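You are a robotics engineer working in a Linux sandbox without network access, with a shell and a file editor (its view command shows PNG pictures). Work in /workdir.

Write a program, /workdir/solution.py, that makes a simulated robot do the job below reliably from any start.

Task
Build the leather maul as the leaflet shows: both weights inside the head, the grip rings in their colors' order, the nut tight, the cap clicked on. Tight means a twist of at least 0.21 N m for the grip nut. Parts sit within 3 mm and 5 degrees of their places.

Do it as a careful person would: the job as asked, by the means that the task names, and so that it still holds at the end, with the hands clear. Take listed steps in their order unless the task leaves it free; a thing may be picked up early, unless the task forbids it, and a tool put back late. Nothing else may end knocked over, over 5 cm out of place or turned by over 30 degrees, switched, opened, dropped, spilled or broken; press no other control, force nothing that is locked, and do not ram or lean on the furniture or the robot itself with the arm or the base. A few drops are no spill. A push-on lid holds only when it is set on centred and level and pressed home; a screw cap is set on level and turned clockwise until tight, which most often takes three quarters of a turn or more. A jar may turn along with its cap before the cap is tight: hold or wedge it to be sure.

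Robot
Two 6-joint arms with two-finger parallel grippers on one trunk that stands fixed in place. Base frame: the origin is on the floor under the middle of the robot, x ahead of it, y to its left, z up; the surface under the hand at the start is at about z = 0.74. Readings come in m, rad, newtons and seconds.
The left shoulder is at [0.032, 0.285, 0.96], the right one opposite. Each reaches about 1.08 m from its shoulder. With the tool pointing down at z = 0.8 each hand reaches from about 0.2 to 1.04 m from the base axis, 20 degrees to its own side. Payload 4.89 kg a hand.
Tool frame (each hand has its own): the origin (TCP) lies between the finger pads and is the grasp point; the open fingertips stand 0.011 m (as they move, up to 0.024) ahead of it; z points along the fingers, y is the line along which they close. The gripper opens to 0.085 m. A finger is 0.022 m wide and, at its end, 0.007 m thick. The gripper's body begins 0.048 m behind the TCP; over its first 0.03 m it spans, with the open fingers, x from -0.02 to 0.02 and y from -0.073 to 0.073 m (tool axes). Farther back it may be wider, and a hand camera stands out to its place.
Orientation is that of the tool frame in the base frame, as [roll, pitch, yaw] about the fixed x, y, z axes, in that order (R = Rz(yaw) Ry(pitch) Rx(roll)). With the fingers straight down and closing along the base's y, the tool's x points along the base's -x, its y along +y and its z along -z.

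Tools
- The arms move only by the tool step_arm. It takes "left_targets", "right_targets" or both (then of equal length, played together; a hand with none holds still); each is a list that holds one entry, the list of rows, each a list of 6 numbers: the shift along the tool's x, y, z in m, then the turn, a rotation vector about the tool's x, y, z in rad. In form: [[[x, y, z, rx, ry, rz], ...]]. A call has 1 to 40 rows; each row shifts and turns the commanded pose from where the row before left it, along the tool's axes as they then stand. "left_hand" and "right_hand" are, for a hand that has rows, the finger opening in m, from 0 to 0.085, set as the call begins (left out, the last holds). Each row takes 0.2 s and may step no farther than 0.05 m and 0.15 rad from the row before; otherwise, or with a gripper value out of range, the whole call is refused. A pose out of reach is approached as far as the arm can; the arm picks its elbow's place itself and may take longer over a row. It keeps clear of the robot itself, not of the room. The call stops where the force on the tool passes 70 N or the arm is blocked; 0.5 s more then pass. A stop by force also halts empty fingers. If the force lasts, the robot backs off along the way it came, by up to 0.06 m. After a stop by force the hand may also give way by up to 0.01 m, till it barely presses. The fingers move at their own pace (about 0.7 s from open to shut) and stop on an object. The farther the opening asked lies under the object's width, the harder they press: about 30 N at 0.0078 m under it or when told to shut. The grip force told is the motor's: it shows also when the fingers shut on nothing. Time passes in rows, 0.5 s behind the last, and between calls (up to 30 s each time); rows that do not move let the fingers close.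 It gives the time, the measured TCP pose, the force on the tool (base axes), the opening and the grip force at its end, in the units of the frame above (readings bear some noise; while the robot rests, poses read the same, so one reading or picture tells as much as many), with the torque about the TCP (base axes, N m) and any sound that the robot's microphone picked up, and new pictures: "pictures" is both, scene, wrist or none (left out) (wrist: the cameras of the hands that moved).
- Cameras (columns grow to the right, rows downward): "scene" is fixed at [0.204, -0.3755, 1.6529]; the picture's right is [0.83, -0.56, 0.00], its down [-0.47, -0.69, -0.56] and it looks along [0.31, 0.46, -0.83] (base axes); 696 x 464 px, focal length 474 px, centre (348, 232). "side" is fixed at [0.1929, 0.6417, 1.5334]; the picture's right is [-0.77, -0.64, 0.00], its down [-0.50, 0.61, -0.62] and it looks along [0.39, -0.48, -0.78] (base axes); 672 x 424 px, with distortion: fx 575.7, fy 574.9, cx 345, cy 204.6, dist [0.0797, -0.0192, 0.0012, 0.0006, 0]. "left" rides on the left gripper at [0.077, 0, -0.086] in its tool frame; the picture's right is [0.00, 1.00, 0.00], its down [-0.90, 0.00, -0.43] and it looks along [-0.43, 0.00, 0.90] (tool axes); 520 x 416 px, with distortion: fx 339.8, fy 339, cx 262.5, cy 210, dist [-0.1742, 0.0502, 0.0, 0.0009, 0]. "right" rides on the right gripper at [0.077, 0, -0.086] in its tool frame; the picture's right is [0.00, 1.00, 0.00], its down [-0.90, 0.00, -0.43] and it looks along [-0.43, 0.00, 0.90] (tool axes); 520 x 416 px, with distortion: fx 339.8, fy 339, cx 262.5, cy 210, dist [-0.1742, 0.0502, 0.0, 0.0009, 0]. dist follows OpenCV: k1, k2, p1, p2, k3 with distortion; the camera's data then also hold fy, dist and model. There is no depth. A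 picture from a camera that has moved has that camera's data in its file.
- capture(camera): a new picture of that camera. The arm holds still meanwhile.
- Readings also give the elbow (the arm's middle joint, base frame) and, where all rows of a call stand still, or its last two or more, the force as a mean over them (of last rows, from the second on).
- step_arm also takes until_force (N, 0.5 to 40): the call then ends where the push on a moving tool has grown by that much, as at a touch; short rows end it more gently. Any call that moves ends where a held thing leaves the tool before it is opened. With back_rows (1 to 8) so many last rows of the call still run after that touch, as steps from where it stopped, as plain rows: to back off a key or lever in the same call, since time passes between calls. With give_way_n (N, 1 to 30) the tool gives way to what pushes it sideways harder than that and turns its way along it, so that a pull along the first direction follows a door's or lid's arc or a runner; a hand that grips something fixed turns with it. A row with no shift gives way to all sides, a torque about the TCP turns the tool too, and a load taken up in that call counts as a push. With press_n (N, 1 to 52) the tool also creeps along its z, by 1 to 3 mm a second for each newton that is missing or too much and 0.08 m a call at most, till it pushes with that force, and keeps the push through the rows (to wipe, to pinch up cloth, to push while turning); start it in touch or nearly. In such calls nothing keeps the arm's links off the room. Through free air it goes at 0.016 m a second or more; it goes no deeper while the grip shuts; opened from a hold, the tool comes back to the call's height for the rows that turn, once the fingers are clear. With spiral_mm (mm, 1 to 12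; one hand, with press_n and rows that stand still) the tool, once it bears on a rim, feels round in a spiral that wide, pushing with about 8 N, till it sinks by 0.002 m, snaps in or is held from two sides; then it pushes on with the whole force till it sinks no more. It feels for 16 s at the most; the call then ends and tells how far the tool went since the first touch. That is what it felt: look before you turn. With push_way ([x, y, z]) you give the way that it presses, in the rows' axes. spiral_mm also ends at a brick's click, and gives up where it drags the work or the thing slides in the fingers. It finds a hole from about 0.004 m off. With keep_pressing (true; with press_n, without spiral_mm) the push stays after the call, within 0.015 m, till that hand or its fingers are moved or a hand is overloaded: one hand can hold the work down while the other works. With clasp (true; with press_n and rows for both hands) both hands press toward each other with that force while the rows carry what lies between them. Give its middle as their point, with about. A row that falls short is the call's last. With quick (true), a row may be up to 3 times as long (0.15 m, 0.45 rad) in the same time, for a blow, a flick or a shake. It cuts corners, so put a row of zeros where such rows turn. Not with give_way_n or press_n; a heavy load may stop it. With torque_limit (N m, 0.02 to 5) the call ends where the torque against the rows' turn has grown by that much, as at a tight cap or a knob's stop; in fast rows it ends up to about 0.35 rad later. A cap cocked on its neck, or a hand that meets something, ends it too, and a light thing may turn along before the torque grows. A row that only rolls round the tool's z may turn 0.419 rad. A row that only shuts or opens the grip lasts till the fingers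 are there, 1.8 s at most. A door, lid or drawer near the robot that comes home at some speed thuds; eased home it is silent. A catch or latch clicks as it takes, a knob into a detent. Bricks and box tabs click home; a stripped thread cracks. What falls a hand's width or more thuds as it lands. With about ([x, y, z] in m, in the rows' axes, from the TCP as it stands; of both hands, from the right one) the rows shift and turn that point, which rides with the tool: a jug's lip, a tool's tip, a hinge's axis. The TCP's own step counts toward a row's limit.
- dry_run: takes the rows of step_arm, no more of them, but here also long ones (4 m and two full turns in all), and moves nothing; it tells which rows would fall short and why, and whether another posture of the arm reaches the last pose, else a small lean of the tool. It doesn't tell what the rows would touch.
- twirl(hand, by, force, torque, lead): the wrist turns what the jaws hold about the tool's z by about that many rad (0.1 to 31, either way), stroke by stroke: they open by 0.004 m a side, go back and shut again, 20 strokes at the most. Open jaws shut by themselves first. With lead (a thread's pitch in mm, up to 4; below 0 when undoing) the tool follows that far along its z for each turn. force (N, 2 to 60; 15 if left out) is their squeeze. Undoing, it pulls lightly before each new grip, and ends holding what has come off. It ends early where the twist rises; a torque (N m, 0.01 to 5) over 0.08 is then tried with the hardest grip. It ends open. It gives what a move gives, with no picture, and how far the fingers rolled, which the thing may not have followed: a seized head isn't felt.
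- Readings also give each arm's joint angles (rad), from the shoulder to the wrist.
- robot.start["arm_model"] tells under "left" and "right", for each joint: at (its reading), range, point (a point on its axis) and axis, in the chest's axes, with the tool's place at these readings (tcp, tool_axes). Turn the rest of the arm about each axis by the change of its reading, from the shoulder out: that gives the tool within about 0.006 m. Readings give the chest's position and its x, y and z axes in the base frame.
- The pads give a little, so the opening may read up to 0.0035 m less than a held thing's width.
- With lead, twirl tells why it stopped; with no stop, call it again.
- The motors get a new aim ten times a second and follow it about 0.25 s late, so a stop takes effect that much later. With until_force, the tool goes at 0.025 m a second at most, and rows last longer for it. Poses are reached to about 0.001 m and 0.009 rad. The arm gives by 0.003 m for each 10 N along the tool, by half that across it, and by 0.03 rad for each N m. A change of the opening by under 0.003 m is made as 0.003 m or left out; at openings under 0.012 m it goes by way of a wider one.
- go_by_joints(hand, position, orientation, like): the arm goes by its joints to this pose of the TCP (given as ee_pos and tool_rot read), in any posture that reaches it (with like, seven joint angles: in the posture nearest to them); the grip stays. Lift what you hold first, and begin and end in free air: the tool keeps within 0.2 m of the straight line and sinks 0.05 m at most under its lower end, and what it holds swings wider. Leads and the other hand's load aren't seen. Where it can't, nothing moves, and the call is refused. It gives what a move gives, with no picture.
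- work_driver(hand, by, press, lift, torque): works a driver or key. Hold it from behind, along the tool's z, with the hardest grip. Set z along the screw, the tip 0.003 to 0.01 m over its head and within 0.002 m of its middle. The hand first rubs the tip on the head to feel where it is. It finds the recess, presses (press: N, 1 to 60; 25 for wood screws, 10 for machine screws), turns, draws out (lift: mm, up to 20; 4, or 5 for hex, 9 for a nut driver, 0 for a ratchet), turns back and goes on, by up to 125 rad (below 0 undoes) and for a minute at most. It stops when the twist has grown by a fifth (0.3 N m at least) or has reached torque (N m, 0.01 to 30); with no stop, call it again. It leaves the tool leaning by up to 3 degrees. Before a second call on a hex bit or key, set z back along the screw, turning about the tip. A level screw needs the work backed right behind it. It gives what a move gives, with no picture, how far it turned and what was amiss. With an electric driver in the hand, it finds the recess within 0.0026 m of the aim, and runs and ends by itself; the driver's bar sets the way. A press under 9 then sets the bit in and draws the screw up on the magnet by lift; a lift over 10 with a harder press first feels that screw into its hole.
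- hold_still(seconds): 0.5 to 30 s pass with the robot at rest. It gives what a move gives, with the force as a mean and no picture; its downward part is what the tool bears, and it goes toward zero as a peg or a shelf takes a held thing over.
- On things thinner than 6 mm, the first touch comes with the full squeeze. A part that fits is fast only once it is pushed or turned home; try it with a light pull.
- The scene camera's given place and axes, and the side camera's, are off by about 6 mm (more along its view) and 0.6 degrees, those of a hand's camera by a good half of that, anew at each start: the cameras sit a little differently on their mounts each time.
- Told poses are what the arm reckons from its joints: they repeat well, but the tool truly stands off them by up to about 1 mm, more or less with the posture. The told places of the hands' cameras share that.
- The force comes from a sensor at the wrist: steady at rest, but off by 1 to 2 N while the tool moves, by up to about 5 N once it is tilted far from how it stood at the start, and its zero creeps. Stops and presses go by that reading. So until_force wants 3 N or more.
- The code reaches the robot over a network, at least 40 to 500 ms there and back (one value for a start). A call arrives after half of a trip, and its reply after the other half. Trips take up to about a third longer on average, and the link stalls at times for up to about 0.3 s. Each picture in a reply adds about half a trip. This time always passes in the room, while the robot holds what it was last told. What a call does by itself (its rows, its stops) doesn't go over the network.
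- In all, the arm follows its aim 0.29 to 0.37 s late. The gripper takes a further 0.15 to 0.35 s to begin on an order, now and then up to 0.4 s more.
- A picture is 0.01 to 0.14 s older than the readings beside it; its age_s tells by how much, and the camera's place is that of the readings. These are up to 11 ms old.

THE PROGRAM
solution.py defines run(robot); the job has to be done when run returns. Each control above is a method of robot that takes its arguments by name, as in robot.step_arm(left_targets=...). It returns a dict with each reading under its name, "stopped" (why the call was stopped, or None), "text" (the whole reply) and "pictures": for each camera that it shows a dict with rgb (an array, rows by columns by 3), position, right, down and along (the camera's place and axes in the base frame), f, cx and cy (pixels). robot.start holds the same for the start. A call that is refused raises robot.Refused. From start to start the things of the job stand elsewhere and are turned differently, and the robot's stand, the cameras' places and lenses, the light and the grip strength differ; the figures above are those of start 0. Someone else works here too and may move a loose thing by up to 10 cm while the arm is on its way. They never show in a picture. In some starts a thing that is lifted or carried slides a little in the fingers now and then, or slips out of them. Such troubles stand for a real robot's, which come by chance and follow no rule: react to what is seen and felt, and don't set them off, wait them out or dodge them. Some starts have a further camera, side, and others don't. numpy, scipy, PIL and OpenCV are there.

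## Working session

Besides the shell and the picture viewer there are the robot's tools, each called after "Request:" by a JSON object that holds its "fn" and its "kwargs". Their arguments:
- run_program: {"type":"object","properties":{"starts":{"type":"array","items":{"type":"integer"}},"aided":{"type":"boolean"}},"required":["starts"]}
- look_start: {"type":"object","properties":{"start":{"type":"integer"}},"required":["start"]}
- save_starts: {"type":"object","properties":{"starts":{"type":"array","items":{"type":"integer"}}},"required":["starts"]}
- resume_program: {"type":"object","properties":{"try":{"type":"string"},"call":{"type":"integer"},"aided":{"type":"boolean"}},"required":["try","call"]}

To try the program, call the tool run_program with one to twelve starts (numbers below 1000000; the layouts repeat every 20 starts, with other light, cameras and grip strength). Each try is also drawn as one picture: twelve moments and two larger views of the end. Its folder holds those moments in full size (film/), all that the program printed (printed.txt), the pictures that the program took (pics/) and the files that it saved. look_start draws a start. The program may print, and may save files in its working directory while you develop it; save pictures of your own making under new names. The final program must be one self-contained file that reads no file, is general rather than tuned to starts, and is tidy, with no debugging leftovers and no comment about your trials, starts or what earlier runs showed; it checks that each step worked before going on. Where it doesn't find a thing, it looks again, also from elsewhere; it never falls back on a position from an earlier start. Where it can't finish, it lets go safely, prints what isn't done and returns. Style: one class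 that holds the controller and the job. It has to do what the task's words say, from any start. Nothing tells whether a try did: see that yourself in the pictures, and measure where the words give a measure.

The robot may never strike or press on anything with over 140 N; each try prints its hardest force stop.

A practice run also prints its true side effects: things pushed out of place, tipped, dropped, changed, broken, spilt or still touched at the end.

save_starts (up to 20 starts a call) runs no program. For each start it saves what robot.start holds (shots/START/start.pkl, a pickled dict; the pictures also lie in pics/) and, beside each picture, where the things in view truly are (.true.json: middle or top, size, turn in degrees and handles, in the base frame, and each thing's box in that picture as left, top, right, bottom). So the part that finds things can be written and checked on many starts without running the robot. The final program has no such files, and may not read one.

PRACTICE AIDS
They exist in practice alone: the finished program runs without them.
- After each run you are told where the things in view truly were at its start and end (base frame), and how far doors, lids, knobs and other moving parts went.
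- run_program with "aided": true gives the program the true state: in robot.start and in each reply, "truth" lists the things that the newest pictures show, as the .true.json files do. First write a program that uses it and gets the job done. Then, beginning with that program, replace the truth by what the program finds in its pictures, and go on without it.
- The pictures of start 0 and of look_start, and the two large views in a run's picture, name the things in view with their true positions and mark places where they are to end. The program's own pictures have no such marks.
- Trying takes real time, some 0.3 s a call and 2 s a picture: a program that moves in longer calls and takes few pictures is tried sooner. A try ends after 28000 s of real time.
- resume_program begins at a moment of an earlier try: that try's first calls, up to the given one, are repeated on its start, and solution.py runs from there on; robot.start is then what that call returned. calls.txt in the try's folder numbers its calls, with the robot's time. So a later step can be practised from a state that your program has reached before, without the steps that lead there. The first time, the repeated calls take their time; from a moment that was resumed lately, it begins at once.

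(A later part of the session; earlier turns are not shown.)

```bash
cd /workdir; echo == 57; grep '!!' runs/015_start57/log.txt | cut -c1-150; tail -12 runs/015_start57/log.txt | cut -c1-220; cat runs/015_start57/printed.txt | tail -5; tail -3 runs/015_start57/calls.txt; ls -lt --time-style=full-iso runs/015_start57 | head -5;  ls -lt --time-style=full-iso runs/015_start44 | head -3; f(){ echo == $1; awk -F'[][ ]' -v a=$2 -v b=$3 '$2>=a && $2<=b' runs/015_start$1/log.txt | cut -c1-200; }; f 40 203 222; f 49 217 232 ; f 47 194 200
```

```text
== 57
[58 152s] !! heard: thud | stopped in row 7 (left hand): the held thing left the tool; the commanded pose is now the measured one
[59 154s] !! TROUBLE the head slipped out of the fingers
[59 154s] !! search ['head']
[69 184s] !! set down head
[97 258s] !! TEST drop collar
[98 260s] !! heard: thud
[100 264s] !! TROUBLE the collar slipped out of the fingers
[100 264s] !! search ['collar']
[126 336s] !! heard: thud | stopped in row 15 (left hand): the held thing left the tool; the commanded pose is now the measured one
[127 338s] !! TROUBLE the black ring slipped out of the fingers
[127 338s] !! search ['black ring']
[142 382s] !! jam black ring at 0.106
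[200 509s] !! TEST drop red ring
[201 511s] !! heard: thud, thud
[203 515s] !! TROUBLE the red ring slipped out of the fingers
[203 515s] !! search ['red ring']
[246 605s] !! TEST after brown ring
[249 612s] !! rod not in sight
[243 599s]     r 1 {'until_force': 8} [ 0.5577 -0.3557  0.7773  0.0006 -0.002 ] F [-0.3, 1.2, 1.6] op 0.0476 0.1 
[244 601s]     r 2  [ 0.5581 -0.3558  0.7774 -0.0006  0.002 ] F [-0.8, 1.4, 1.3] op 0.0336 32.6 
[245 604s]     r 14  [ 0.5472 -0.0025  1.0294 -0.0006  0.004 ] F [-0.7, 0.7, 0.3] op 0.0336 32.3 
[246 605s] held 0.72 slid [-0.4  0.1  0.2] err [ 0.2  0.1 -0.4] tilt 0.1/0
[246 605s] maul True 0.64 moved [-0.5  0.1  0. ] err [-0.2 -0.5  0. ] tilt 0.0/0
[246 605s] !! TEST after brown ring
[247 607s]     r 3  [ 0.583  -0.0625  1.0114 -0.0006  0.002 ] F [-0.8, 1.1, 1.1] op 0.0336 33.2 
[248 611s]     r 17 {'until_force': 4.0} [ 0.5825 -0.063   0.9308 -0.0006  0.002 ] F [-1.0, 1.4, 0.9] op 0.0336 33.1 
[248 611s] lower met None aim 0.158
[249 612s] !! rod not in sight
[250 614s]     r 4  [ 0.5956 -0.0624  1.0298  0.0004  0.005 ] F [0.1, 1.0, -0.2] op 0.0336 32.8 
[251 615s] held 0.73 slid [-0.1 -0.1 -0. ] err [ 0.5  0.5 -0.2] tilt 0.5/0
249 612.3 s step_arm
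250 614.2 s step_arm
251 615.2 s step_arm
total 2404
drwxr-xr-x 2 agent agent    4096 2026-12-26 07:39:39.711628005 +0000 film
-rw-r--r-- 1 agent agent   28549 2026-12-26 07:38:19.855628005 +0000 log.txt
-rw-r--r-- 1 agent agent    6518 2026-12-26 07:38:19.717027309 +0000 v251.pkl
drwxr-xr-x 2 agent agent    4096 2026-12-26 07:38:19.531593557 +0000 pics
total 2504
drwxr-xr-x 2 agent agent    4096 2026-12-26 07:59:33.583628005 +0000 film
-rw-r--r-- 1 agent agent   35147 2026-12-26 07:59:10.083628005 +0000 log.txt
== 40
[203 532s]     r 1  [ 0.5092 -0.0694  1.0293  0.0016  0.    ] F [-0.2, 0.3, 0.2] op 0.0481 0.0 
[204 533s] maul True 0.65 moved [ 0.1 -0.   0. ] err [-0.3  0.3  0.3] tilt 0.0/0
[204 533s] seat black ring 0.72 -0.4 0.1709 err [-0.3  0.3 -1.1] tilt 0.0/0
[204 533s] ===== pick pommel right [0. 0.] [0.7415 0.0978 0.7523] [0. 0. 1.]
[205 538s]     r 13  [ 0.7418  0.0962  0.8361 -0.0036  0.002 ] F [-0.3, 0.3, -0.7] op 0.0532 0.0 
[206 539s] review pommel 0.59525806350555 err [-0.2  0.8  0.3] tilt 0.0/0
[207 543s]     r 12 {'until_force': 8} [ 0.7415  0.0988  0.7771 -0.0036  0.003 ] F [0.9, 0.1, -0.3] op 0.0532 0.2 
[208 544s] review pommel 0.6336479756926692 err [-0.2  0.8  0.3] tilt 0.0/0
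[209 546s]     r 1 {'until_force': 8} [ 0.7415  0.0989  0.7774 -0.0036  0.002 ] F [0.6, 0.3, 0.5] op 0.0532 0.1 
[210 548s]     r 2  [ 0.7415  0.0989  0.7773 -0.0036  0.002 ] F [0.4, 0.2, 0.3] op 0.0388 41.9 
[210 548s] !! TROUBLE the pommel could not be brought to the rod
[210 548s] !! set down pommel
[211 550s]     r 8 {'until_force': 4.0} [ 0.7416  0.0989  0.7773 -0.0036  0.002 ] F [0.5, 0.1, 1.7] op 0.0388 40.8 stopped in row 2 (right hand): the force on the tool changed by as much as was asked;
[212 555s]     r 2  [ 0.7416  0.0989  0.7773 -0.0036  0.002 ] F [0.6, 0.2, 0.7] op 0.0528 0.0 
[213 557s]     r 6  [ 0.7409  0.0976  1.0299 -0.0036  0.002 ] F [-0.1, -0.3, -0.3] op 0.0528 0.1 
[213 557s] ===== pick pommel right [-90.  15.] [0.7419 0.0988 0.7523] [0. 0. 1.]
[214 562s]     r 19  [ 0.7424  0.0947  0.839  -1.5657  0.255 ] F [0.0, -0.6, 0.3] op 0.0528 0.0 
[215 564s] review pommel 0.6586032700746445 err [0.2 0.3 0.3] tilt 0.0/0
[216 568s]     r 12 {'until_force': 8} [ 0.7429  0.0952  0.7794 -1.5652  0.262 ] F [0.7, 0.6, -0.2] op 0.0528 0.0 
[217 569s] review pommel 0.47603379769042176 err [-0.5 -0.3  0.3] tilt 0.0/0
[218 571s]     r 1 {'until_force': 8} [ 0.7417  0.095   0.7793 -1.5752  0.262 ] F [0.4, 0.8, 0.1] op 0.0528 0.1 
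[219 573s]     r 2  [ 0.7417  0.095   0.7793 -1.574   0.263 ] F [0.5, 0.5, 2.2] op 0.0388 41.8 
[220 577s]     r 13  [ 0.5089 -0.0927  1.0307 -1.049   0.262 ] F [0.8, -0.1, -0.2] op 0.0388 40.6 
[221 578s] held 0.70 slid [ 0.6  0.1 -0.2] err [-0.6  1.   0.2] tilt 0.7/1
[221 578s] maul True 0.64 moved [-0.   0.2  0. ] err [-0.3  0.5  0.3] tilt 0.0/0
[222 581s]     r 2  [ 0.4989 -0.0721  1.0131 -1.0492  0.255 ] F [0.2, -0.2, -0.4] op 0.0388 40.7 
== 49
[217 526s]     r 28  [0.8191 0.0728 0.8382 2.8827 0.263 ] F [0.2, -0.2, -0.2] op 0.0524 0.0 
[218 527s] review pommel 0.7466778358640107 err [ 0.3  0.2 -0.7] tilt 0.0/0
[219 531s]     r 13 {'until_force': 8} [0.8206 0.0741 0.778  2.883  0.26  ] F [0.3, -0.5, 0.5] op 0.0524 0.1 
[220 532s] review pommel 0.5993880163929934 err [-0.2  0.2 -0.7] tilt 0.0/0
[221 533s]     r 1 {'until_force': 8} [0.82   0.0743 0.7778 2.8742 0.264 ] F [0.4, -0.5, 0.6] op 0.0524 0.1 
[222 535s]     r 2  [0.82   0.0744 0.7777 2.8742 0.264 ] F [0.0, -0.2, 0.3] op 0.0384 40.6 
[222 535s] !! TROUBLE the pommel could not be brought to the rod
[222 535s] !! set down pommel
[223 537s]     r 8 {'until_force': 4.0} [0.8199 0.0744 0.7777 2.8736 0.266 ] F [0.5, -0.4, 1.0] op 0.0384 40.5 stopped in row 3 (right hand): the force on the tool changed by as much as was asked; the
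[224 539s]     r 2  [0.8199 0.0744 0.7777 2.8742 0.266 ] F [0.4, -0.7, 0.4] op 0.0524 0.0 
[225 541s]     r 6  [0.8204 0.0729 1.0273 2.8742 0.266 ] F [0.7, -0.7, 0.5] op 0.0524 0.0 
[225 541s] ===== pick pommel right [180.  15.] [0.8238 0.0732 0.7513] [0. 0. 1.]
[226 544s]     r 9  [0.8197 0.0743 0.8387 3.1414 0.26  ] F [0.4, -0.5, 0.3] op 0.0524 0.1 
[227 545s] review pommel 0.7429042733920743 err [ 0.1  0.4 -0.7] tilt 0.0/0
[228 549s]     r 13 {'until_force': 8} [0.8199 0.0742 0.7776 3.1414 0.26  ] F [-0.5, 0.0, 0.8] op 0.0524 0.0 
[229 550s] review pommel 0.6105866061514524 err [-0.5  0.4 -0.7] tilt 0.0/0
[230 551s]     r 1 {'until_force': 8} [0.8203 0.0733 0.7772 3.1414 0.26  ] F [-0.2, -0.3, 0.4] op 0.0524 0.0 
[231 553s]     r 2  [0.8202 0.0729 0.7782 3.1414 0.26  ] F [0.1, -0.5, 1.1] op 0.0388 41.7 
[232 557s]     r 15  [ 0.5764 -0.0287  1.0292  2.095   0.257 ] F [0.3, -0.9, -0.2] op 0.0388 40.7 
== 47
[194 511s]     l 16  [0.8194 0.1493 0.8377 0.5257 0.263 ] F [0.1, -0.9, 1.3] op 0.0485 0.1 
[195 512s] review black ring 0.8291494572197413 err [ 0.2  0.2 -1.4] tilt 0.0/0
[196 516s]     l 12 {'until_force': 8} [0.8201 0.1503 0.778  0.5262 0.263 ] F [0.1, -0.6, 1.4] op 0.0485 0.1 
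[197 516s] review black ring 0.7718189336847279 err [ 0.3  0.  -1.4] tilt 0.0/0
[198 518s]     l 1 {'until_force': 8} [0.8194 0.1496 0.7781 0.5182 0.262 ] F [0.0, -0.5, 1.3] op 0.0485 0.0 
[199 520s]     l 2  [0.8196 0.1496 0.7781 0.519  0.262 ] F [0.0, -0.6, 1.4] op 0.034 32.7 
[199 520s] !! TROUBLE the black ring could not be brought to the rod
[199 520s] !! set down black ring
[200 522s]     l 8 {'until_force': 4.0} [0.8197 0.1496 0.778  0.519  0.262 ] F [0.0, -0.4, 2.0] op 0.034 33.0 stopped in row 2 (left hand): the force on the tool changed by as much as was asked; the c
```

```bash
cd /workdir && wc -l dev/*.py && cat dev/mk.sh && cat dev/p0_head.py dev/p1_motion.py
```

```text
   163 dev/aided1.py
    63 dev/aided2.py
   505 dev/aided_full.py
    36 dev/base.py
    18 dev/cam.py
    26 dev/e1.py
    35 dev/e2.py
    21 dev/e3.py
     9 dev/e4.py
    68 dev/fake.py
    18 dev/mont.py
    73 dev/off.py
   129 dev/p0_head.py
   292 dev/p1_motion.py
   271 dev/p2_vision.py
   268 dev/p3_find.py
   166 dev/p4_look.py
   143 dev/p5_plan.py
   302 dev/p6_job.py
     3 dev/tests.py
   110 dev/wrap.py
  2719 total
#!/bin/sh
# usage: mk.sh dev [resume.pkl] | final
cd /workdir; cat dev/p[0-9]_*.py > solution.py
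if [ "$1" = dev ]; then cat dev/wrap.py dev/tests.py >> solution.py; echo "RESUME='$2'" >> solution.py; fi
python3 -c "import ast;ast.parse(open('/workdir/solution.py').read())"
"""Builds the leather maul: weights, head, collar, grip rings, pommel disc, nut and cap."""

import re
from collections import Counter
from contextlib import suppress
from functools import cache
from types import SimpleNamespace

import cv2
import numpy as np
from numpy.lib.stride_tricks import sliding_window_view
from scipy import ndimage
from scipy.optimize import least_squares
from scipy.spatial.distance import cdist
from scipy.spatial.transform import Rotation

AHEAD, LEFT, UP = np.eye(3)
HANDS = ("left", "right")
SIDE = {"left": 1.0, "right": -1.0}

ORDER = ("weight", "weight", "head", "collar",
         "black ring", "brown ring", "cream ring", "red ring",
         "red ring", "cream ring", "brown ring", "black ring",
         "pommel", "nut", "cap")

# The section of each kind of part as (radius, height) in mm, from its underside round to its top.
RING = ((5.4, 0), (16.85, 0.1), (16.85, 13.2), (5.4, 13.33))
SECTIONS = {
    "core": ((0, 0), (28, 0), (28, 7.2), (27.2, 8), (5, 8), (5, 190), (4, 192), (4, 201), (3, 202),
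             (3, 221), (2.2, 222), (0, 222)),
    "weight": ((5.4, 0.9), (6.3, 0), (14, 0), (14.9, 0.9), (14.9, 19.1), (14, 20), (6.3, 20), (5.4, 19.1)),
    "head": ((16, 0), (26, 0), (27.8, 1.8), (25.5, 58.2), (23.5, 60), (5.3, 60)),
    "collar": ((6.1, 0), (19.1, 0), (19.8, 0.7), (19.8, 9.2), (19.1, 10), (6.1, 10)),
    "black ring": RING,
    "brown ring": RING,
    "cream ring": RING,
    "red ring": RING,
    "pommel": ((6.2, 0), (18.8, 0), (19.3, 0.5), (19.2, 8.8), (18.4, 10), (6.2, 10)),
    "nut": ((4.6, 0), (9, 0), (13.8, 5), (13.9, 13.8), (12.9, 15), (4.6, 15)),
    "cap": ((3, 0), (10.4, 0), (10.9, 0.5), (11, 10.1), (9.4, 12.9), (6, 15.1), (0, 16)),
}
# How plainly a corner of a section shows where both its sides face the camera, by its index.
CREASES = {
    "core": {3: 0.5, 10: 0.5},
    "weight": {0: 0.7, 1: 1.0, 2: 0.7, 3: 0.7, 4: 0.7, 5: 0.7, 6: 1.0, 7: 0.7},
    "head": {0: 1.0, 1: 0.3, 4: 0.3, 5: 1.0},
    "collar": {0: 1.0, 1: 0.4, 4: 0.4, 5: 1.0},
    "black ring": {0: 0.4, 1: 0.1, 2: 0.1, 3: 0.4},
    "brown ring": {0: 1.0, 1: 0.4, 2: 0.4, 3: 1.0},
    "cream ring": {0: 1.0, 1: 0.4, 2: 0.4, 3: 1.0},
    "red ring": {0: 1.0, 1: 0.4, 2: 0.4, 3: 1.0},
    "pommel": {0: 1.0, 1: 0.5, 4: 0.5, 5: 1.0},
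    "nut": {0: 1.0, 1: 0.5, 4: 0.5, 5: 1.0},
    "cap": {0: 0.4},
}
# Colours are logs of green, of red over green and of blue over green: the board's, how far it varies
# within one camera, and the range of each kind's against the board's.
BOARD_TINT = np.array([4.9, -0.03, 0.07])
BOARD_SPREAD = np.array([0.5, 0.07, 0.09])
BRASS = ((-1.0, 0.05, -0.9), (0.75, 0.55, -0.35))
BRIGHT_STEEL = ((-0.8, 0.0, -0.15), (0.8, 0.24, -0.03))
COLOURS = {
    "core": BRIGHT_STEEL,
    "weight": ((-0.8, 0.08, -0.04), (0.3, 0.17, 0.04)),
    "head": ((0.1, 0.05, -0.2), (0.85, 0.16, -0.09)),
    "collar": BRASS,
    "black ring": ((-1.8, 0.08, -0.16), (-0.8, 0.2, -0.04)),
    "brown ring": ((-1.3, 0.54, -0.7), (-0.4, 0.68, -0.42)),
    "cream ring": ((-0.2, 0.1, -0.36), (0.55, 0.25, -0.26)),
    "red ring": ((-1.7, 1.0, -0.2), (-0.8, 1.45, -0.08)),
    "pommel": BRIGHT_STEEL,
    "nut": BRASS,
    "cap": ((-1.4, 0.05, -0.1), (-0.25, 0.15, -0.02)),
}
ONE_WAY_UP = ("core", "head", "nut", "cap")
RADIUS = {kind: max(r for r, _ in section) / 1000 for kind, section in SECTIONS.items()}
HEIGHT = {kind: max(h for _, h in section) / 1000 for kind, section in SECTIONS.items()}
FOOT_HEIGHT = 0.008
ROD_RADIUS = 0.005
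HEAVY = ("weight", "head", "collar")
GRIP_HEIGHT = {"core": 0.052, "head": 0.033, "cap": 0.004}
THREAD_TOP = 0.2035
THREAD_END = 0.1947
THREAD_LEAD_MM = 1.25
CAP_DEPTH = 0.0085
NUT_TORQUE = 0.33
LEAST_TWIST = 0.23

TABLE_HEIGHT = 0.74
BOARD_THICKNESS = 0.012
LEAFLET_LEAN = np.radians(25)
WALL_BEHIND = 0.18

TILE = 56
LIKELY = 0.42

MAX_OPENING = 0.085
MIN_GAP = 0.006
PLAY = 0.014
HOLD_OPENING = 0.072
MAX_SLIDE = 0.05
ATTEMPTS = 7
YAWS = np.radians(np.arange(-195, 196, 15))
BOX_CORNERS = np.array(list(np.ndindex(2, 2, 2)), bool)
HAND_BALLS = np.array([[0, 0, 0, 0.04], [0, 0.035, -0.055, 0.045], [0, -0.035, -0.055, 0.045],
                       [0, 0, -0.1, 0.06], [0.083, 0, -0.098, 0.025]])


class Trouble(Exception):
    """A step did not work; the text says which."""


class MaulBuilder:
    """The controller and the job.

    A hand's pose is (x, y, z, yaw, lean). The fingers always close level; lean is 0 with the
    fingers straight down and grows as the hand tips over with its camera going up.
    A part has a kind, a base (the middle of its underside) and an axis.
    """

    def __init__(self, robot):
        self.robot, self.state = robot, robot.start
        self.eye = {hand: (robot.start["pictures"][hand]["position"] - self.tool(hand)[0]) @ self.tool(hand)[1]
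                    for hand in HANDS}
        self.mount, self.board_tint, self.sightings = {}, {}, []
        self.board = SimpleNamespace(top=TABLE_HEIGHT + BOARD_THICKNESS)
        self.core, self.parts, self.held, self.lost_near = None, [], {}, None
        self.built, self.nut_height, self.tight = 0, THREAD_TOP, False

    # ------------------------------------------------------------------ arms

    @staticmethod
    def axes(pose):
        """The tool's axes, as columns, for a pose."""
        turn = Rotation.from_euler("yz", [pose[4], pose[3]]).as_matrix()
        return turn * [-1.0, 1.0, -1.0]

    @staticmethod
    def shifted(pose, by):
        """The pose moved by a vector."""
        return np.r_[pose[:3] + by, pose[3:]]

    @staticmethod
    def at_height(pose, z):
        return np.r_[pose[:2], z, pose[3:]]

    def tool(self, hand):
        """The measured place and axes of a tool."""
        turn = Rotation.from_euler("xyz", self.state[hand + "_tool_rot"]).as_matrix()
        return np.array(self.state[hand + "_ee_pos"], float), turn

    def pose(self, hand):
        """The measured pose; the joints tell how many whole turns its yaw has made."""
        place, turn = self.tool(hand)
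        model = self.robot.start["arm_model"][hand]
        about = (np.arctan2(-model["tool_axes"][1][0], model["tool_axes"][1][1])
                 + (self.joints(hand) - model["at"]) @ np.array(model["axis"])[:, 2])
        yaw = np.arctan2(-turn[0, 1], turn[1, 1])
        yaw += 2 * np.pi * np.round((about - yaw) / (2 * np.pi))
        return np.r_[place, yaw, np.arctan2(turn[2, 0], -turn[2, 2])]

    def opening(self, hand):
        return self.state[hand + "_opening"]

    @staticmethod
    def between(poses, step, turn):
        """Poses along the legs of a way, no farther apart than step and turn."""
        out = []
        for a, b in zip(poses, poses[1:]):
            need = max(np.linalg.norm(b[:3] - a[:3]) / step, np.linalg.norm(b[3:] - a[3:]) / turn)
            count = int(np.ceil(need - 1e-6))
            out += [a + (b - a) * (i + 1) / count for i in range(count)]
        return out

    def call(self, control, **arguments):
        """Works one of the robot's controls and tells why it stopped, or None. A refusal leaves fresh readings."""
        try:
            self.state = control(**arguments)
        except self.robot.Refused as refusal:
            self.state = self.robot.hold_still(seconds=0.5)
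            raise Trouble(str(refusal)) from refusal
        return self.state["stopped"]

    def command(self, hand, rows, opening=None, **options):
        """One call of step_arm; tells why it stopped, or None."""
        options[hand + "_targets"] = [[[float(v) for v in row] for row in rows]]
        if opening is not None:
            options[hand + "_hand"] = float(np.clip(opening, 0.0, MAX_OPENING))
        return self.call(self.robot.step_arm, **options)

    def move(self, hand, way, opening=None, step=0.045, **options):
        """Moves through the poses of a way; tells why it stopped short, or None."""
        place, axes = self.tool(hand)
        rows = []
        for pose in self.between([self.pose(hand), *way], step, 0.13):
            goal = self.axes(pose)
            rows.append(np.r_[axes.T @ (pose[:3] - place), Rotation.from_matrix(axes.T @ goal).as_rotvec()])
            place, axes = pose[:3], goal
        for first in range(0, len(rows), 40):
            stopped = self.command(hand, rows[first:first + 40], opening, **options)
            if stopped:
                return stopped
        return None

    def feel(self, hand, way, force=4.0):
        """Moves slowly through a way till the hand meets something; tells whether it did."""
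        return bool(self.move(hand, way, step=0.005, until_force=force))

    def set_opening(self, hand, opening):
        self.command(hand, np.zeros((2, 6)), opening)

    def chain(self, hand, joints):
        """Joint points, joint axes, tool place and tool axes of an arm, in the base frame."""
        model = self.robot.start["arm_model"][hand]
        turn = np.array(self.robot.start["chest axes"]).T
        shift = np.array(self.robot.start["chest position"])
        turns = Rotation.from_rotvec(np.array(model["axis"]) * (joints - model["at"])[:, None]).as_matrix()
        points, directions = [], []
        for point, axis, own in zip(np.array(model["point"]), np.array(model["axis"]), turns):
            points.append(turn @ point + shift)
            directions.append(turn @ axis)
            turn = turn @ own
            shift = points[-1] - turn @ point
        return (np.array(points), np.array(directions), turn @ model["tcp"] + shift,
                turn @ np.array(model["tool_axes"]).T)

    def joints(self, hand):
        return np.array(self.state[hand + "_joint angles"], float)

    def solve(self, hand, pose, joints):
        """Joint angles for a pose, found from nearby ones; None if it lies near or beyond a limit."""
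        goal = self.axes(pose)
        for _ in range(12):
            points, directions, place, axes = self.chain(hand, joints)
            miss = np.r_[pose[:3] - place, Rotation.from_matrix(goal @ axes.T).as_rotvec()]
            if np.abs(miss).max() < 5e-4:
                break
            jacobian = np.vstack([np.cross(directions, place - points).T, directions.T])
            change = jacobian.T @ np.linalg.solve(jacobian @ jacobian.T + 1e-6 * np.eye(6), miss)
            joints = joints + change * min(1.0, 0.4 / np.abs(change).max())
        else:
            return None
        low, high = np.array(self.robot.start["arm_model"][hand]["range"]).T
        inside = np.all(((joints > low + 0.12) & (joints < high - 0.12)) | (low == high))
        return joints if inside and joints[3] > 0.3 and np.sin(joints[5]) > 0.35 else None

    # ------------------------------------------------------------- clearance

    @staticmethod
    def reach(opening):
        """How far the fingertips stand ahead of the TCP."""
        return np.interp(opening, [0.010, 0.022, 0.035, 0.045, 0.056, 0.071, 0.085],
                         [0.0246, 0.024, 0.023, 0.0217, 0.0196, 0.0162, 0.011])

    def hand_boxes(self, opening):
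        """The hand as boxes in the tool frame: low corners, high corners. The two pads come first."""
        half, tip = opening / 2, self.reach(opening)
        fingers = [((-0.011, half, tip - 0.0375), (0.011, half + 0.008, tip)),
                   ((-0.014, half - 0.002, tip - 0.052), (0.014, half + 0.030, tip - 0.031)),
                   ((-0.019, min(half, 0.5 * half + 0.006), -0.085), (0.019, 0.058 + 0.36 * half, tip - 0.05))]
        boxes = []
        for low, high in fingers:
            boxes += [(low, high), ((low[0], -high[1], low[2]), (high[0], -low[1], high[2]))]
        boxes += [((-0.020, -0.045, -0.100), (0.020, 0.045, -0.048)),
                  ((-0.035, -0.035, -0.140), (0.035, 0.035, -0.098)),
                  ((-0.057, -0.017, -0.118), (-0.030, 0.017, -0.079)),
                  ((0.035, -0.007, -0.125), (0.070, 0.007, -0.098)),
                  ((0.064, -0.014, -0.115), (0.093, 0.014, -0.080)),
                  ((0.090, -0.014, -0.110), (0.102, 0.014, -0.090))]
        boxes = np.array(boxes)
        return boxes[:, 0], boxes[:, 1]

    def arm_balls(self, hand, pose, joints):
        """Balls (x, y, z, radius) that cover the wrist and, given joint angles, the arm."""
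        along = self.axes(pose)[:, 2]
        links = [(pose[:3] - 0.135 * along, pose[:3] - 0.275 * along, 0.043)]
        if joints is not None:
            points = self.chain(hand, joints)[0]
            wrist, inward = pose[:3] - 0.242 * along, points[5] - points[4]
            links += [(wrist, points[5] + 0.2 * (points[5] - wrist), 0.045),
                      (points[5], points[4] - 0.2 * inward, 0.047),
                      (points[4], points[3], 0.052)]
        balls = []
        for a, b, radius in links:
            count = int(np.linalg.norm(b - a) / 0.025) + 2
            balls.append(np.c_[np.linspace(a, b, count), np.full(count, radius)])
        return np.vstack(balls)

    @staticmethod
    def across(axis):
        """Two unit vectors square to an axis (or to each of many) and to each other."""
        first = np.cross(axis, np.where(np.abs(axis[..., :1]) < 0.8, [1.0, 0.0, 0.0], [0.0, 1.0, 0.0]))
        first /= np.linalg.norm(first, axis=-1, keepdims=True)
        return first, np.cross(axis, first)

    def part_points(self, part):
        """Points and balls (x, y, z, radius) over a part's surface."""
        radius, height = RADIUS[part.kind], FOOT_HEIGHT if part.kind == "core" else HEIGHT[part.kind]
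        u, v = self.across(part.axis)
        angles = np.linspace(0, 2 * np.pi, int(radius / 0.001), endpoint=False)
        circle = np.outer(np.cos(angles), u) + np.outer(np.sin(angles), v)
        rings = [(radius, h) for h in np.linspace(0, height, int(height / 0.01) + 2)]
        points = np.vstack([part.base + r * circle + h * part.axis
                            for r, h in [*rings, (radius / 2, 0), (radius / 2, height)]])
        rod = np.arange(HEIGHT[part.kind] - ROD_RADIUS, height, -0.004)
        return np.vstack([np.c_[points, np.zeros(len(points))],
                          np.c_[part.base + np.outer(rod, part.axis), np.full(len(rod), ROD_RADIUS)]])

    def obstacles(self, but=None):
        """Points and balls over all known parts but one."""
        return np.vstack([np.zeros((0, 4)), *[self.part_points(part) for part in self.bodies(but)]])

    def board_margin(self, points):
        """How far inside the board's outline points lie; below 0 outside."""
        local = (np.asarray(points)[..., :2] - self.board.centre) @ self.board.axes
        return np.min(self.board.half - np.abs(local), axis=-1)

    def ground(self, points, slack=0.0):
        """The height of the board or the table under points."""
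        return np.where(self.board_margin(points) > -slack, self.board.top, self.board.top - BOARD_THICKNESS)

    def behind(self, points):
        """How far points lie behind the board's far edge."""
        return (points[..., :2] - self.board.centre) @ self.board.axes[:, 0] - self.board.half[0]

    def back_margin(self, points):
        """How far points stay in front of the leaflet, which leans back behind the board, and the wall."""
        behind = self.behind(points)
        height = np.maximum(points[..., 2] - self.board.top, 0.0)
        return np.minimum(np.sin(LEAFLET_LEAN) * height - np.cos(LEAFLET_LEAN) * behind, WALL_BEHIND - behind)

    def gap(self, hand, pose, opening, obstacles, joints=None, load=None):
        """The room that the hand, its load and, given joint angles, the arm have to spare."""
        axes = self.axes(pose)
        low, high = self.hand_boxes(opening)
        corners = np.where(BOX_CORNERS, high[:, None], low[:, None]) @ axes.T + pose[:3]
        balls = self.arm_balls(hand, pose, joints)
        rest = corners[2:].reshape(-1, 3)
        gaps = [np.min(rest[:, 2] - self.ground(rest, 0.02)) + 0.004,
                np.min(balls[:, 2] - balls[:, 3]) - self.board.top - 0.005]
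        if load is not None:
            balls = np.vstack([balls, np.c_[load[:, :3] @ axes.T + pose[:3], load[:, 3]]])
        gaps += [np.min(self.back_margin(corners)), np.min(self.back_margin(balls[:, :3]) - balls[:, 3]) - 0.005]
        near = obstacles[np.linalg.norm(obstacles[:, :3] - pose[:3] + 0.05 * axes[:, 2], axis=1) < 0.17]
        if len(near):
            local = ((near[:, :3] - pose[:3]) @ axes)[:, None]
            outside = np.linalg.norm(np.maximum(np.maximum(low - local, local - high), 0.0), axis=2)
            spare = (outside - near[:, 3:]).min(axis=0)
            gaps += [2 * spare[:2].min(), spare[2:].min()]
        others = obstacles[obstacles[:, 2] > np.min(balls[:, 2] - balls[:, 3]) - 0.03]
        if len(others):
            gaps.append(np.min(cdist(balls[:, :3], others[:, :3]) - balls[:, 3:] - others[:, 3]) - 0.004)
        if joints is not None:
            other = self.other(hand)
            there = self.pose(other)
            theirs = np.vstack([self.arm_balls(other, there, self.joints(other)), self.hand_balls(there)])
            ours = np.vstack([balls, self.hand_balls(pose)])
            gaps.append(np.min(cdist(ours[:, :3], theirs[:, :3]) - ours[:, 3:] - theirs[:, 3]) - 0.01)
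        return min(gaps)

    def pad_height(self, pose, opening):
        """How high over the board or the table the pads stay while they shut from an opening to 0.014 less."""
        points = np.array([(x, side * y, self.reach(width) - back) for width in (opening, opening - 0.014)
                           for y in (width / 2, width / 2 + 0.008) for side in (-1, 1)
                           for x in np.linspace(-0.011, 0.011, 7) for back in (0.0, 0.007, 0.015)])
        points = points @ self.axes(pose).T + pose[:3]
        return np.min(points[:, 2] - self.ground(points, 0.002))

    def hand_balls(self, pose):
        return np.c_[HAND_BALLS[:, :3] @ self.axes(pose).T + pose[:3], HAND_BALLS[:, 3]]

    @staticmethod
    def other(hand):
        return HANDS[1 - HANDS.index(hand)]

    def way_gap(self, hand, way, opening, obstacles, load=None, start=None):
        """The least room along a way and the joint angles at its end; (-1, None) if the arm can't follow."""
        first, joints = start or (self.pose(hand), self.joints(hand))
        least = 1.0
        for pose in self.between([first, *way], 0.02, 0.12):
            joints = self.solve(hand, pose, joints)
            if joints is None:
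                return -1.0, None
            least = min(least, self.gap(hand, pose, opening, obstacles, joints, load))
            if least < 0:
                return least, None
        return least, joints

    def safe_height(self):
        """A height of the TCP at which a hand passes over the rod."""
        return self.board.top + HEIGHT["core"] + 0.055

    def route(self, hand, goal, opening, obstacles, load=None, start=None):
        """A clear way to a pose, over the rod's height: the way and the joint angles at its end, or None."""
        first, joints = start or (self.pose(hand), self.joints(hand))
        hangs = 0.0 if load is None else -np.min(load[:, :3] @ self.axes(goal)[2]) - 0.025
        height = max(self.safe_height() + max(hangs, 0.0), goal[2])
        rise, over = self.at_height(first, max(height, first[2])), self.at_height(goal, height)
        for pose in self.between([first, rise], 0.04, 0.12):
            joints = self.solve(hand, pose, joints)
            if joints is None:
                return None
        middle = np.r_[(rise[:4] + over[:4]) / 2, 0.0]
        for way in ([over, goal], [middle, over, goal]):
            least, end = self.way_gap(hand, way, opening, obstacles, load, (rise, joints))
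            if least >= MIN_GAP:
                return [rise, *way], end
        return None

    def rise(self, hand):
        """Takes a hand straight up over the rod's height."""
        here = self.pose(hand)
        if here[2] < self.safe_height() - 0.003:
            self.move(hand, [self.at_height(here, self.safe_height())])

    def park(self, hand):
        """Takes a hand up and out to its own side."""
        goal = np.array([0.50, 0.47 * SIDE[hand], self.safe_height() + 0.04, 0.0, 0.0])
        if np.linalg.norm(self.pose(hand) - goal) > 0.03:
            self.rise(hand)
            self.move(hand, [goal])
```

```bash
cd /workdir && cat dev/p2_vision.py
```

```text
    # -------------------------------------------------------------- pictures

    def view_of(self, hand):
        """The newest picture of a hand's camera, with the camera's data and the maps that matching needs."""
        picture, (place, axes) = self.state["pictures"][hand], self.tool(hand)
        image = cv2.GaussianBlur(np.asarray(picture["rgb"], np.float32), (0, 0), 0.7)
        logs = np.log(image + 25.0)
        du, dv = (cv2.Sobel(logs, cv2.CV_32F, *order, scale=0.125) for order in ((1, 0), (0, 1)))
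        uu, vv, uv = (np.sum(a * b, axis=2) for a, b in ((du, du), (dv, dv), (du, dv)))
        around = cv2.GaussianBlur(uu + vv, (0, 0), 2.0)
        floor = 0.3 * around + 4 * np.median(around) + 0.0004
        view = SimpleNamespace(
            hand=hand, image=image, tool=(place, axes), place=place + axes @ self.eye[hand],
            axes=np.array([picture["right"], picture["down"], picture["along"]], float).T,
            focus=np.array([picture["f"], picture.get("fy", picture["f"])]),
            centre=np.array([picture["cx"], picture["cy"]]), dist=np.array(picture.get("dist", np.zeros(5))),
            edges=np.dstack([uu - vv, 2 * uv]) / (uu + vv + floor)[..., None],
            free=np.ones(image.shape[:2], np.uint8), peaks={})
        self.mask_fingers(view)
        view.edges *= view.free[..., None]
        self.mark_board(view)
        return view

    def mark_board(self, view):
        """Marks the pixels of the board's colour, and notes how that colour looks to the view's camera."""
        tints, usable = self.tints(view.image), (view.free > 0) & (view.image.max(axis=2) < 250)
        view.tint = self.board_tint.get(view.hand, BOARD_TINT)
        for spread in (BOARD_SPREAD if view.hand in self.board_tint else 2 * BOARD_SPREAD, BOARD_SPREAD):
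            view.board = usable & np.all(np.abs(tints - view.tint) < spread, axis=2)
            if view.board.mean() > 0.05:
                view.tint = self.board_tint[view.hand] = np.median(tints[view.board], axis=0)

    @staticmethod
    def tints(colours):
        """Colours as logs of green, of red over green and of blue over green."""
        red, green, blue = np.moveaxis(np.log(colours + 8.0), -1, 0)
        return np.stack([green, red - green, blue - green], axis=-1)

    def mask_fingers(self, view):
        """Marks the pixels that the hand's own fingers hide."""
        place, axes = view.tool
        low, high = (corner[:6] for corner in self.hand_boxes(self.opening(view.hand)))
        share = np.array(list(np.ndindex(4, 4, 4))) / 3
        for a, b in zip(low, high):
            pixels = self.project(view, (a + share * (b - a)) @ axes.T + place)
            cv2.fillConvexPoly(view.free, cv2.convexHull(np.clip(pixels, -2000, 2000).astype(np.int32)), 0)
        margin = 5 if view.hand in self.mount else 25
        view.free = cv2.erode(view.free, np.ones((margin, margin), np.uint8))

    def camera(self, view):
        """A view's place and axes, set right by what is known of the camera's mount."""
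        if view.hand not in self.mount:
            return view.place, view.axes
        shift, turn = self.mount[view.hand]
        return view.place + view.axes @ shift, view.axes @ turn

    def project(self, view, points):
        """The pixels at which points show."""
        place, axes = self.camera(view)
        local = (points - place) @ axes
        depth = np.maximum(local[..., 2], 0.01)
        x, y = (np.minimum(np.maximum(local[..., i] / depth, -2.0), 2.0) for i in (0, 1))
        k1, k2, p1, p2, k3 = view.dist
        square = x * x + y * y
        scale = 1 + square * (k1 + square * (k2 + square * k3)) + 2 * (p2 * x + p1 * y)
        return np.stack([x * scale + p2 * square, y * scale + p1 * square], axis=-1) * view.focus + view.centre

    def unproject(self, view, pixels, z):
        """The points at a height that show at pixels."""
        lens = np.array([[view.focus[0], 0, view.centre[0]], [0, view.focus[1], view.centre[1]], [0, 0, 1]])
        flat = cv2.undistortPoints(np.array(pixels, float).reshape(-1, 1, 2), lens, view.dist)[:, 0]
        place, axes = self.camera(view)
        rays = np.c_[flat, np.ones(len(flat))] @ axes.T
        return place + rays * ((z - place[2]) / np.minimum(rays[:, 2], -1e-3))[:, None]

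    @staticmethod
    def sample(image, pixels):
        """An image's values at pixels; zero outside it."""
        flat = pixels.reshape(-1, 2)
        maps = np.zeros((len(flat) // 256 + 1, 256, 2), np.float32)
        maps.reshape(-1, 2)[:len(flat)] = flat
        values = cv2.remap(image, maps, None, cv2.INTER_LINEAR, borderMode=cv2.BORDER_CONSTANT)
        return values.reshape(-1, *image.shape[2:])[:len(flat)].reshape(*pixels.shape[:-1], *image.shape[2:])

    # -------------------------------------------------------------- outlines

    @staticmethod
    def part(kind, base, axis=UP):
        return SimpleNamespace(kind=kind, base=np.array(base, float), axis=np.array(axis, float))

    @staticmethod
    def middle(part):
        """The middle of a part; for the core, of its foot."""
        return part.base + part.axis * (FOOT_HEIGHT if part.kind == "core" else HEIGHT[part.kind]) / 2

    @staticmethod
    @cache
    def samples(kind, spacing):
        """Samples along a kind's rims and along its section, some mm apart, each as columns."""
        section = np.array(SECTIONS[kind]) / 1000
        steps = np.diff(section, axis=0)
        lengths = np.linalg.norm(steps, axis=1)
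        ways = steps / lengths[:, None]
        rims, flanks = [], []
        for i, (r, h) in enumerate(section):
            count = int(2000 * np.pi * r / spacing) + 6
            sides = np.r_[ways[max(i - 1, 0)], ways[min(i, len(ways) - 1)]]
            rims += [(r, h, np.cos(angle), np.sin(angle), *sides, CREASES[kind].get(i, 0.0))
                     for angle in (np.arange(count) + 0.5) * 2 * np.pi / count]
        for corner, way, length in zip(section, ways, lengths):
            count = int(1000 * length / spacing) if abs(way[1]) > 0.1 else 0
            flanks += [(*(corner + way * length * (i + 0.5) / count), *way, side)
                       for i in range(count) for side in (-1, 1)]
        return np.array(rims).T, np.array(flanks).T

    def contour(self, eye, part, spacing):
        """Points, tangents and weights along a part's rims and flanks as seen from a place."""
        height = (eye - part.base) @ part.axis
        toward = eye - part.base - height * part.axis
        distance = np.linalg.norm(toward) + 1e-12
        u = toward / distance if distance > 1e-6 else self.across(part.axis)[0]
        frame = np.array([u, np.cross(part.axis, u), part.axis])
        rims, flanks = self.samples(part.kind, spacing)
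        r, h, cos, sin, dr, dh, next_dr, next_dh, crease = rims
        before = (distance * cos - r) * dh > (height - h) * dr
        after = (distance * cos - r) * next_dh > (height - h) * next_dr
        rims = np.array([r * cos, r * sin, h, -sin, cos, 0 * h, np.where(before & after, crease, before | after)])
        r, h, dr, dh, side = flanks
        cos = (r + (height - h) * dr / dh) / distance
        sin = side * np.sqrt(np.maximum(1 - cos ** 2, 0.0))
        flanks = np.array([r * cos, r * sin, h, dr * cos, dr * sin, dh, np.abs(cos) < 0.98])
        rows = np.hstack([rims, flanks]).T
        rows = rows[rows[:, 6] > 0]
        return part.base + rows[:, :3] @ frame, rows[:, 3:6] @ frame, rows[:, 6]

    @staticmethod
    def hidden(eye, points, part, margin):
        """Which points lie behind a part, taken thicker by a margin, as seen from a place."""
        along = (points - part.base) @ part.axis
        rise = (eye - points) @ part.axis + 1e-12
        start = points - part.base - np.outer(along, part.axis)
        run = eye - points - np.outer(rise, part.axis)
        nearest = -np.sum(start * run, axis=1) / (np.sum(run * run, axis=1) + 1e-12)
        solids = [(RADIUS[part.kind], 0.0, HEIGHT[part.kind])]
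        if part.kind == "core":
            solids = [(RADIUS["core"], 0.0, FOOT_HEIGHT), (ROD_RADIUS, FOOT_HEIGHT, 0.19)]
        behind = np.zeros(len(points), bool)
        for radius, low, high in solids:
            ends = (np.array([[low - margin], [high + margin]]) - along) / rise
            first, last = np.maximum(ends.min(axis=0), 0.0), np.minimum(ends.max(axis=0), 1.0)
            closest = start + run * np.clip(nearest, first, last)[:, None]
            behind |= (first < last) & (np.linalg.norm(closest, axis=1) < radius + margin)
        return behind

    def outline(self, view, parts, others=()):
        """The edges of parts that a view can show: points, pixels, normals, weights and the share in sight."""
        eye = self.camera(view)[0]
        pieces, whole = [], 0.0
        for part in parts:
            spacing = np.clip(np.round(4000 * np.linalg.norm(eye - self.middle(part)) / view.focus[0]) / 2, 0.5, 3)
            points, tangents, weights = self.contour(eye, part, spacing)
            keep = np.ones(len(points), bool)
            for body in parts:
                if body is not part or part.kind == "core":
                    keep &= ~self.hidden(eye, points, body, -0.0006)
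            whole += weights[keep].sum()
            sight = (part.base - eye) / np.linalg.norm(part.base - eye)
            for body in others:
                aside = body.base - eye - sight * ((body.base - eye) @ sight)
                if aside @ aside < (HEIGHT[body.kind] + HEIGHT[part.kind] + 0.06) ** 2:
                    keep &= ~self.hidden(eye, points, body, 0.001)
            pieces.append(np.c_[points, tangents, weights][keep])
        pieces = np.vstack(pieces)
        pixels = self.project(view, pieces[:, :3])
        keep = self.sample(view.free, pixels + 3) * self.sample(view.free, pixels - 3) > 0
        pieces = pieces[keep]
        outline = self.traced(view, pieces[:, :3], pieces[:, 3:6], pieces[:, 6])
        outline.share = outline.weights.sum() / max(whole, 1e-9)
        return outline

    def traced(self, view, points, tangents, weights):
        """An outline in a view; its pattern is what the view's edges hold along it where it fits."""
        pixels = self.project(view, points)
        du, dv = (self.project(view, points + 1e-4 * tangents) - pixels).T
        nu, nv = np.array([dv, -du]) / (np.hypot(du, dv) + 1e-12)
        pattern = np.c_[nu * nu - nv * nv, 2 * nu * nv] * (weights / (weights.sum() + 1e-9))[:, None]
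        return SimpleNamespace(points=points, pixels=pixels, normals=np.c_[nu, nv], weights=weights, pattern=pattern)

    def agreement(self, view, outline, pixels):
        """How well edges run along an outline laid at pixels (one set or many), from 0 to about 0.8."""
        return np.einsum("...ij,ij->...", self.sample(view.edges, pixels), outline.pattern)

    def edge_offsets(self, view, outline, span):
        """How far along its normal the picture's edge lies from each point of an outline, and how clear it is."""
        offsets = np.arange(-span - 1, span + 1.01, 0.5)
        pixels = outline.pixels[:, None] + offsets[:, None] * outline.normals[:, None]
        colours = self.sample(view.image, pixels)
        slopes = np.linalg.norm(colours[:, 2:] - colours[:, :-2], axis=2)
        left, mid, right = slopes[:, :-2], slopes[:, 1:-1], slopes[:, 2:]
        peaks = (mid >= left) & (mid > right)
        best = np.argmax(peaks * mid * np.exp(-(offsets[2:-2] / span) ** 2), axis=1)
        left, mid, right, found = (np.take_along_axis(a, best[:, None], 1)[:, 0] for a in (left, mid, right, peaks))
        fine = 0.25 * (left - right) / np.minimum(left - 2 * mid + right, -1e-6)
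        clear = mid ** 2 / (mid ** 2 + (3.0 + 0.03 * colours.mean(axis=(1, 2))) ** 2)
        return offsets[2:-2][best] + fine * found, found * clear

    def moved(self, parts, twist, pivot):
        """Parts shifted and turned about a pivot by a twist (shift, rotation vector)."""
        turn = Rotation.from_rotvec(twist[3:]).as_matrix()
        return [self.part(p.kind, pivot + twist[:3] + turn @ (p.base - pivot), turn @ p.axis) for p in parts]

    def refine(self, views, parts, freedoms, others=(), spans=(3, 2, 1.5, 1.5)):
        """Parts moved as one onto the edges in views; freedoms are the twists that they may be off by."""
        pivot, freedoms = self.middle(parts[0]), np.array(freedoms, float)
        amounts, now = np.zeros(len(freedoms)), parts
        for span in spans:
            normal, push = np.eye(len(freedoms)), -amounts
            for view in views:
                outline = self.outline(view, now, others)
                if len(outline.points) < 8:
                    continue
                offsets, clear = self.edge_offsets(view, outline, span)
                motions = freedoms[:, None, :3] + np.cross(freedoms[:, None, 3:], outline.points - pivot)
                slides = (self.project(view, outline.points + 0.01 * motions) - outline.pixels) / 0.01
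                rates = np.sum(slides * outline.normals, axis=2)
                weights = outline.weights * clear / (1 + (2.5 * offsets / span) ** 2)
                normal, push = normal + (rates * weights) @ rates.T, push + rates @ (weights * offsets)
            amounts = amounts + np.linalg.solve(normal, push)
            now = self.moved(parts, amounts @ freedoms, pivot)
        return now

    def slide(self, view, parts, shifts, others=()):
        """Parts shifted by the one of many shifts that lays them best on a view's edges."""
        outline = self.outline(view, parts, others)
        scores = self.agreement(view, outline, self.project(view, outline.points + shifts[:, None]))
        return self.moved(parts, np.r_[shifts[np.argmax(scores)], 0, 0, 0], np.zeros(3))

    @staticmethod
    def grid(first, second, span, step):
        """Shifts within a span in the plane of two directions."""
        steps = np.arange(-span, span + step / 2, step)
        return (steps[:, None, None] * first + steps[:, None] * second).reshape(-1, 3)

    def colour_fit(self, view, part):
        """How well the colour that a view shows where a part lies suits its kind, from 0 to 1."""
        eye, middle = self.camera(view)[0], self.middle(part)
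        toward = (eye - middle) / np.linalg.norm(eye - middle)
        rise = toward @ part.axis
        angles = np.linspace(0, 2 * np.pi, 16, endpoint=False)[:, None]
        if abs(rise) > 0.5:
            u, v = self.across(part.axis)
            points = (middle + np.sign(rise) * (middle - part.base)
                      + 0.7 * RADIUS[part.kind] * (np.cos(angles) * u + np.sin(angles) * v))
        else:
            outward = (toward - rise * part.axis) / np.sqrt(1 - rise ** 2)
            points = middle + RADIUS[part.kind] * outward + 0.6 * np.cos(angles) * (middle - part.base)
        tint = np.median(self.tints(self.sample(view.image, self.project(view, points))), axis=0) - view.tint
        off = (tint - np.clip(tint, *COLOURS[part.kind])) / [0.4, 0.13, 0.13]
        return np.exp(-0.5 * off @ off * (1.0 if part.axis[2] > 0.95 else 0.3))

    def rating(self, views, part, others=()):
        """How well a part's outline and colour fit the views that show it; None if none does."""
        ratings, weights = [], []
        for view in views:
            outline = self.outline(view, [part], others)
            if outline.share > (0.3 if part.kind == "core" else 0.6):
                colour = self.colour_fit(view, part) if outline.share > 0.8 else 0.9
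                ratings.append(self.agreement(view, outline, outline.pixels) * (0.4 + 0.6 * colour))
                weights.append(outline.share ** 4)
        return np.average(ratings, weights=weights) if ratings else None
```

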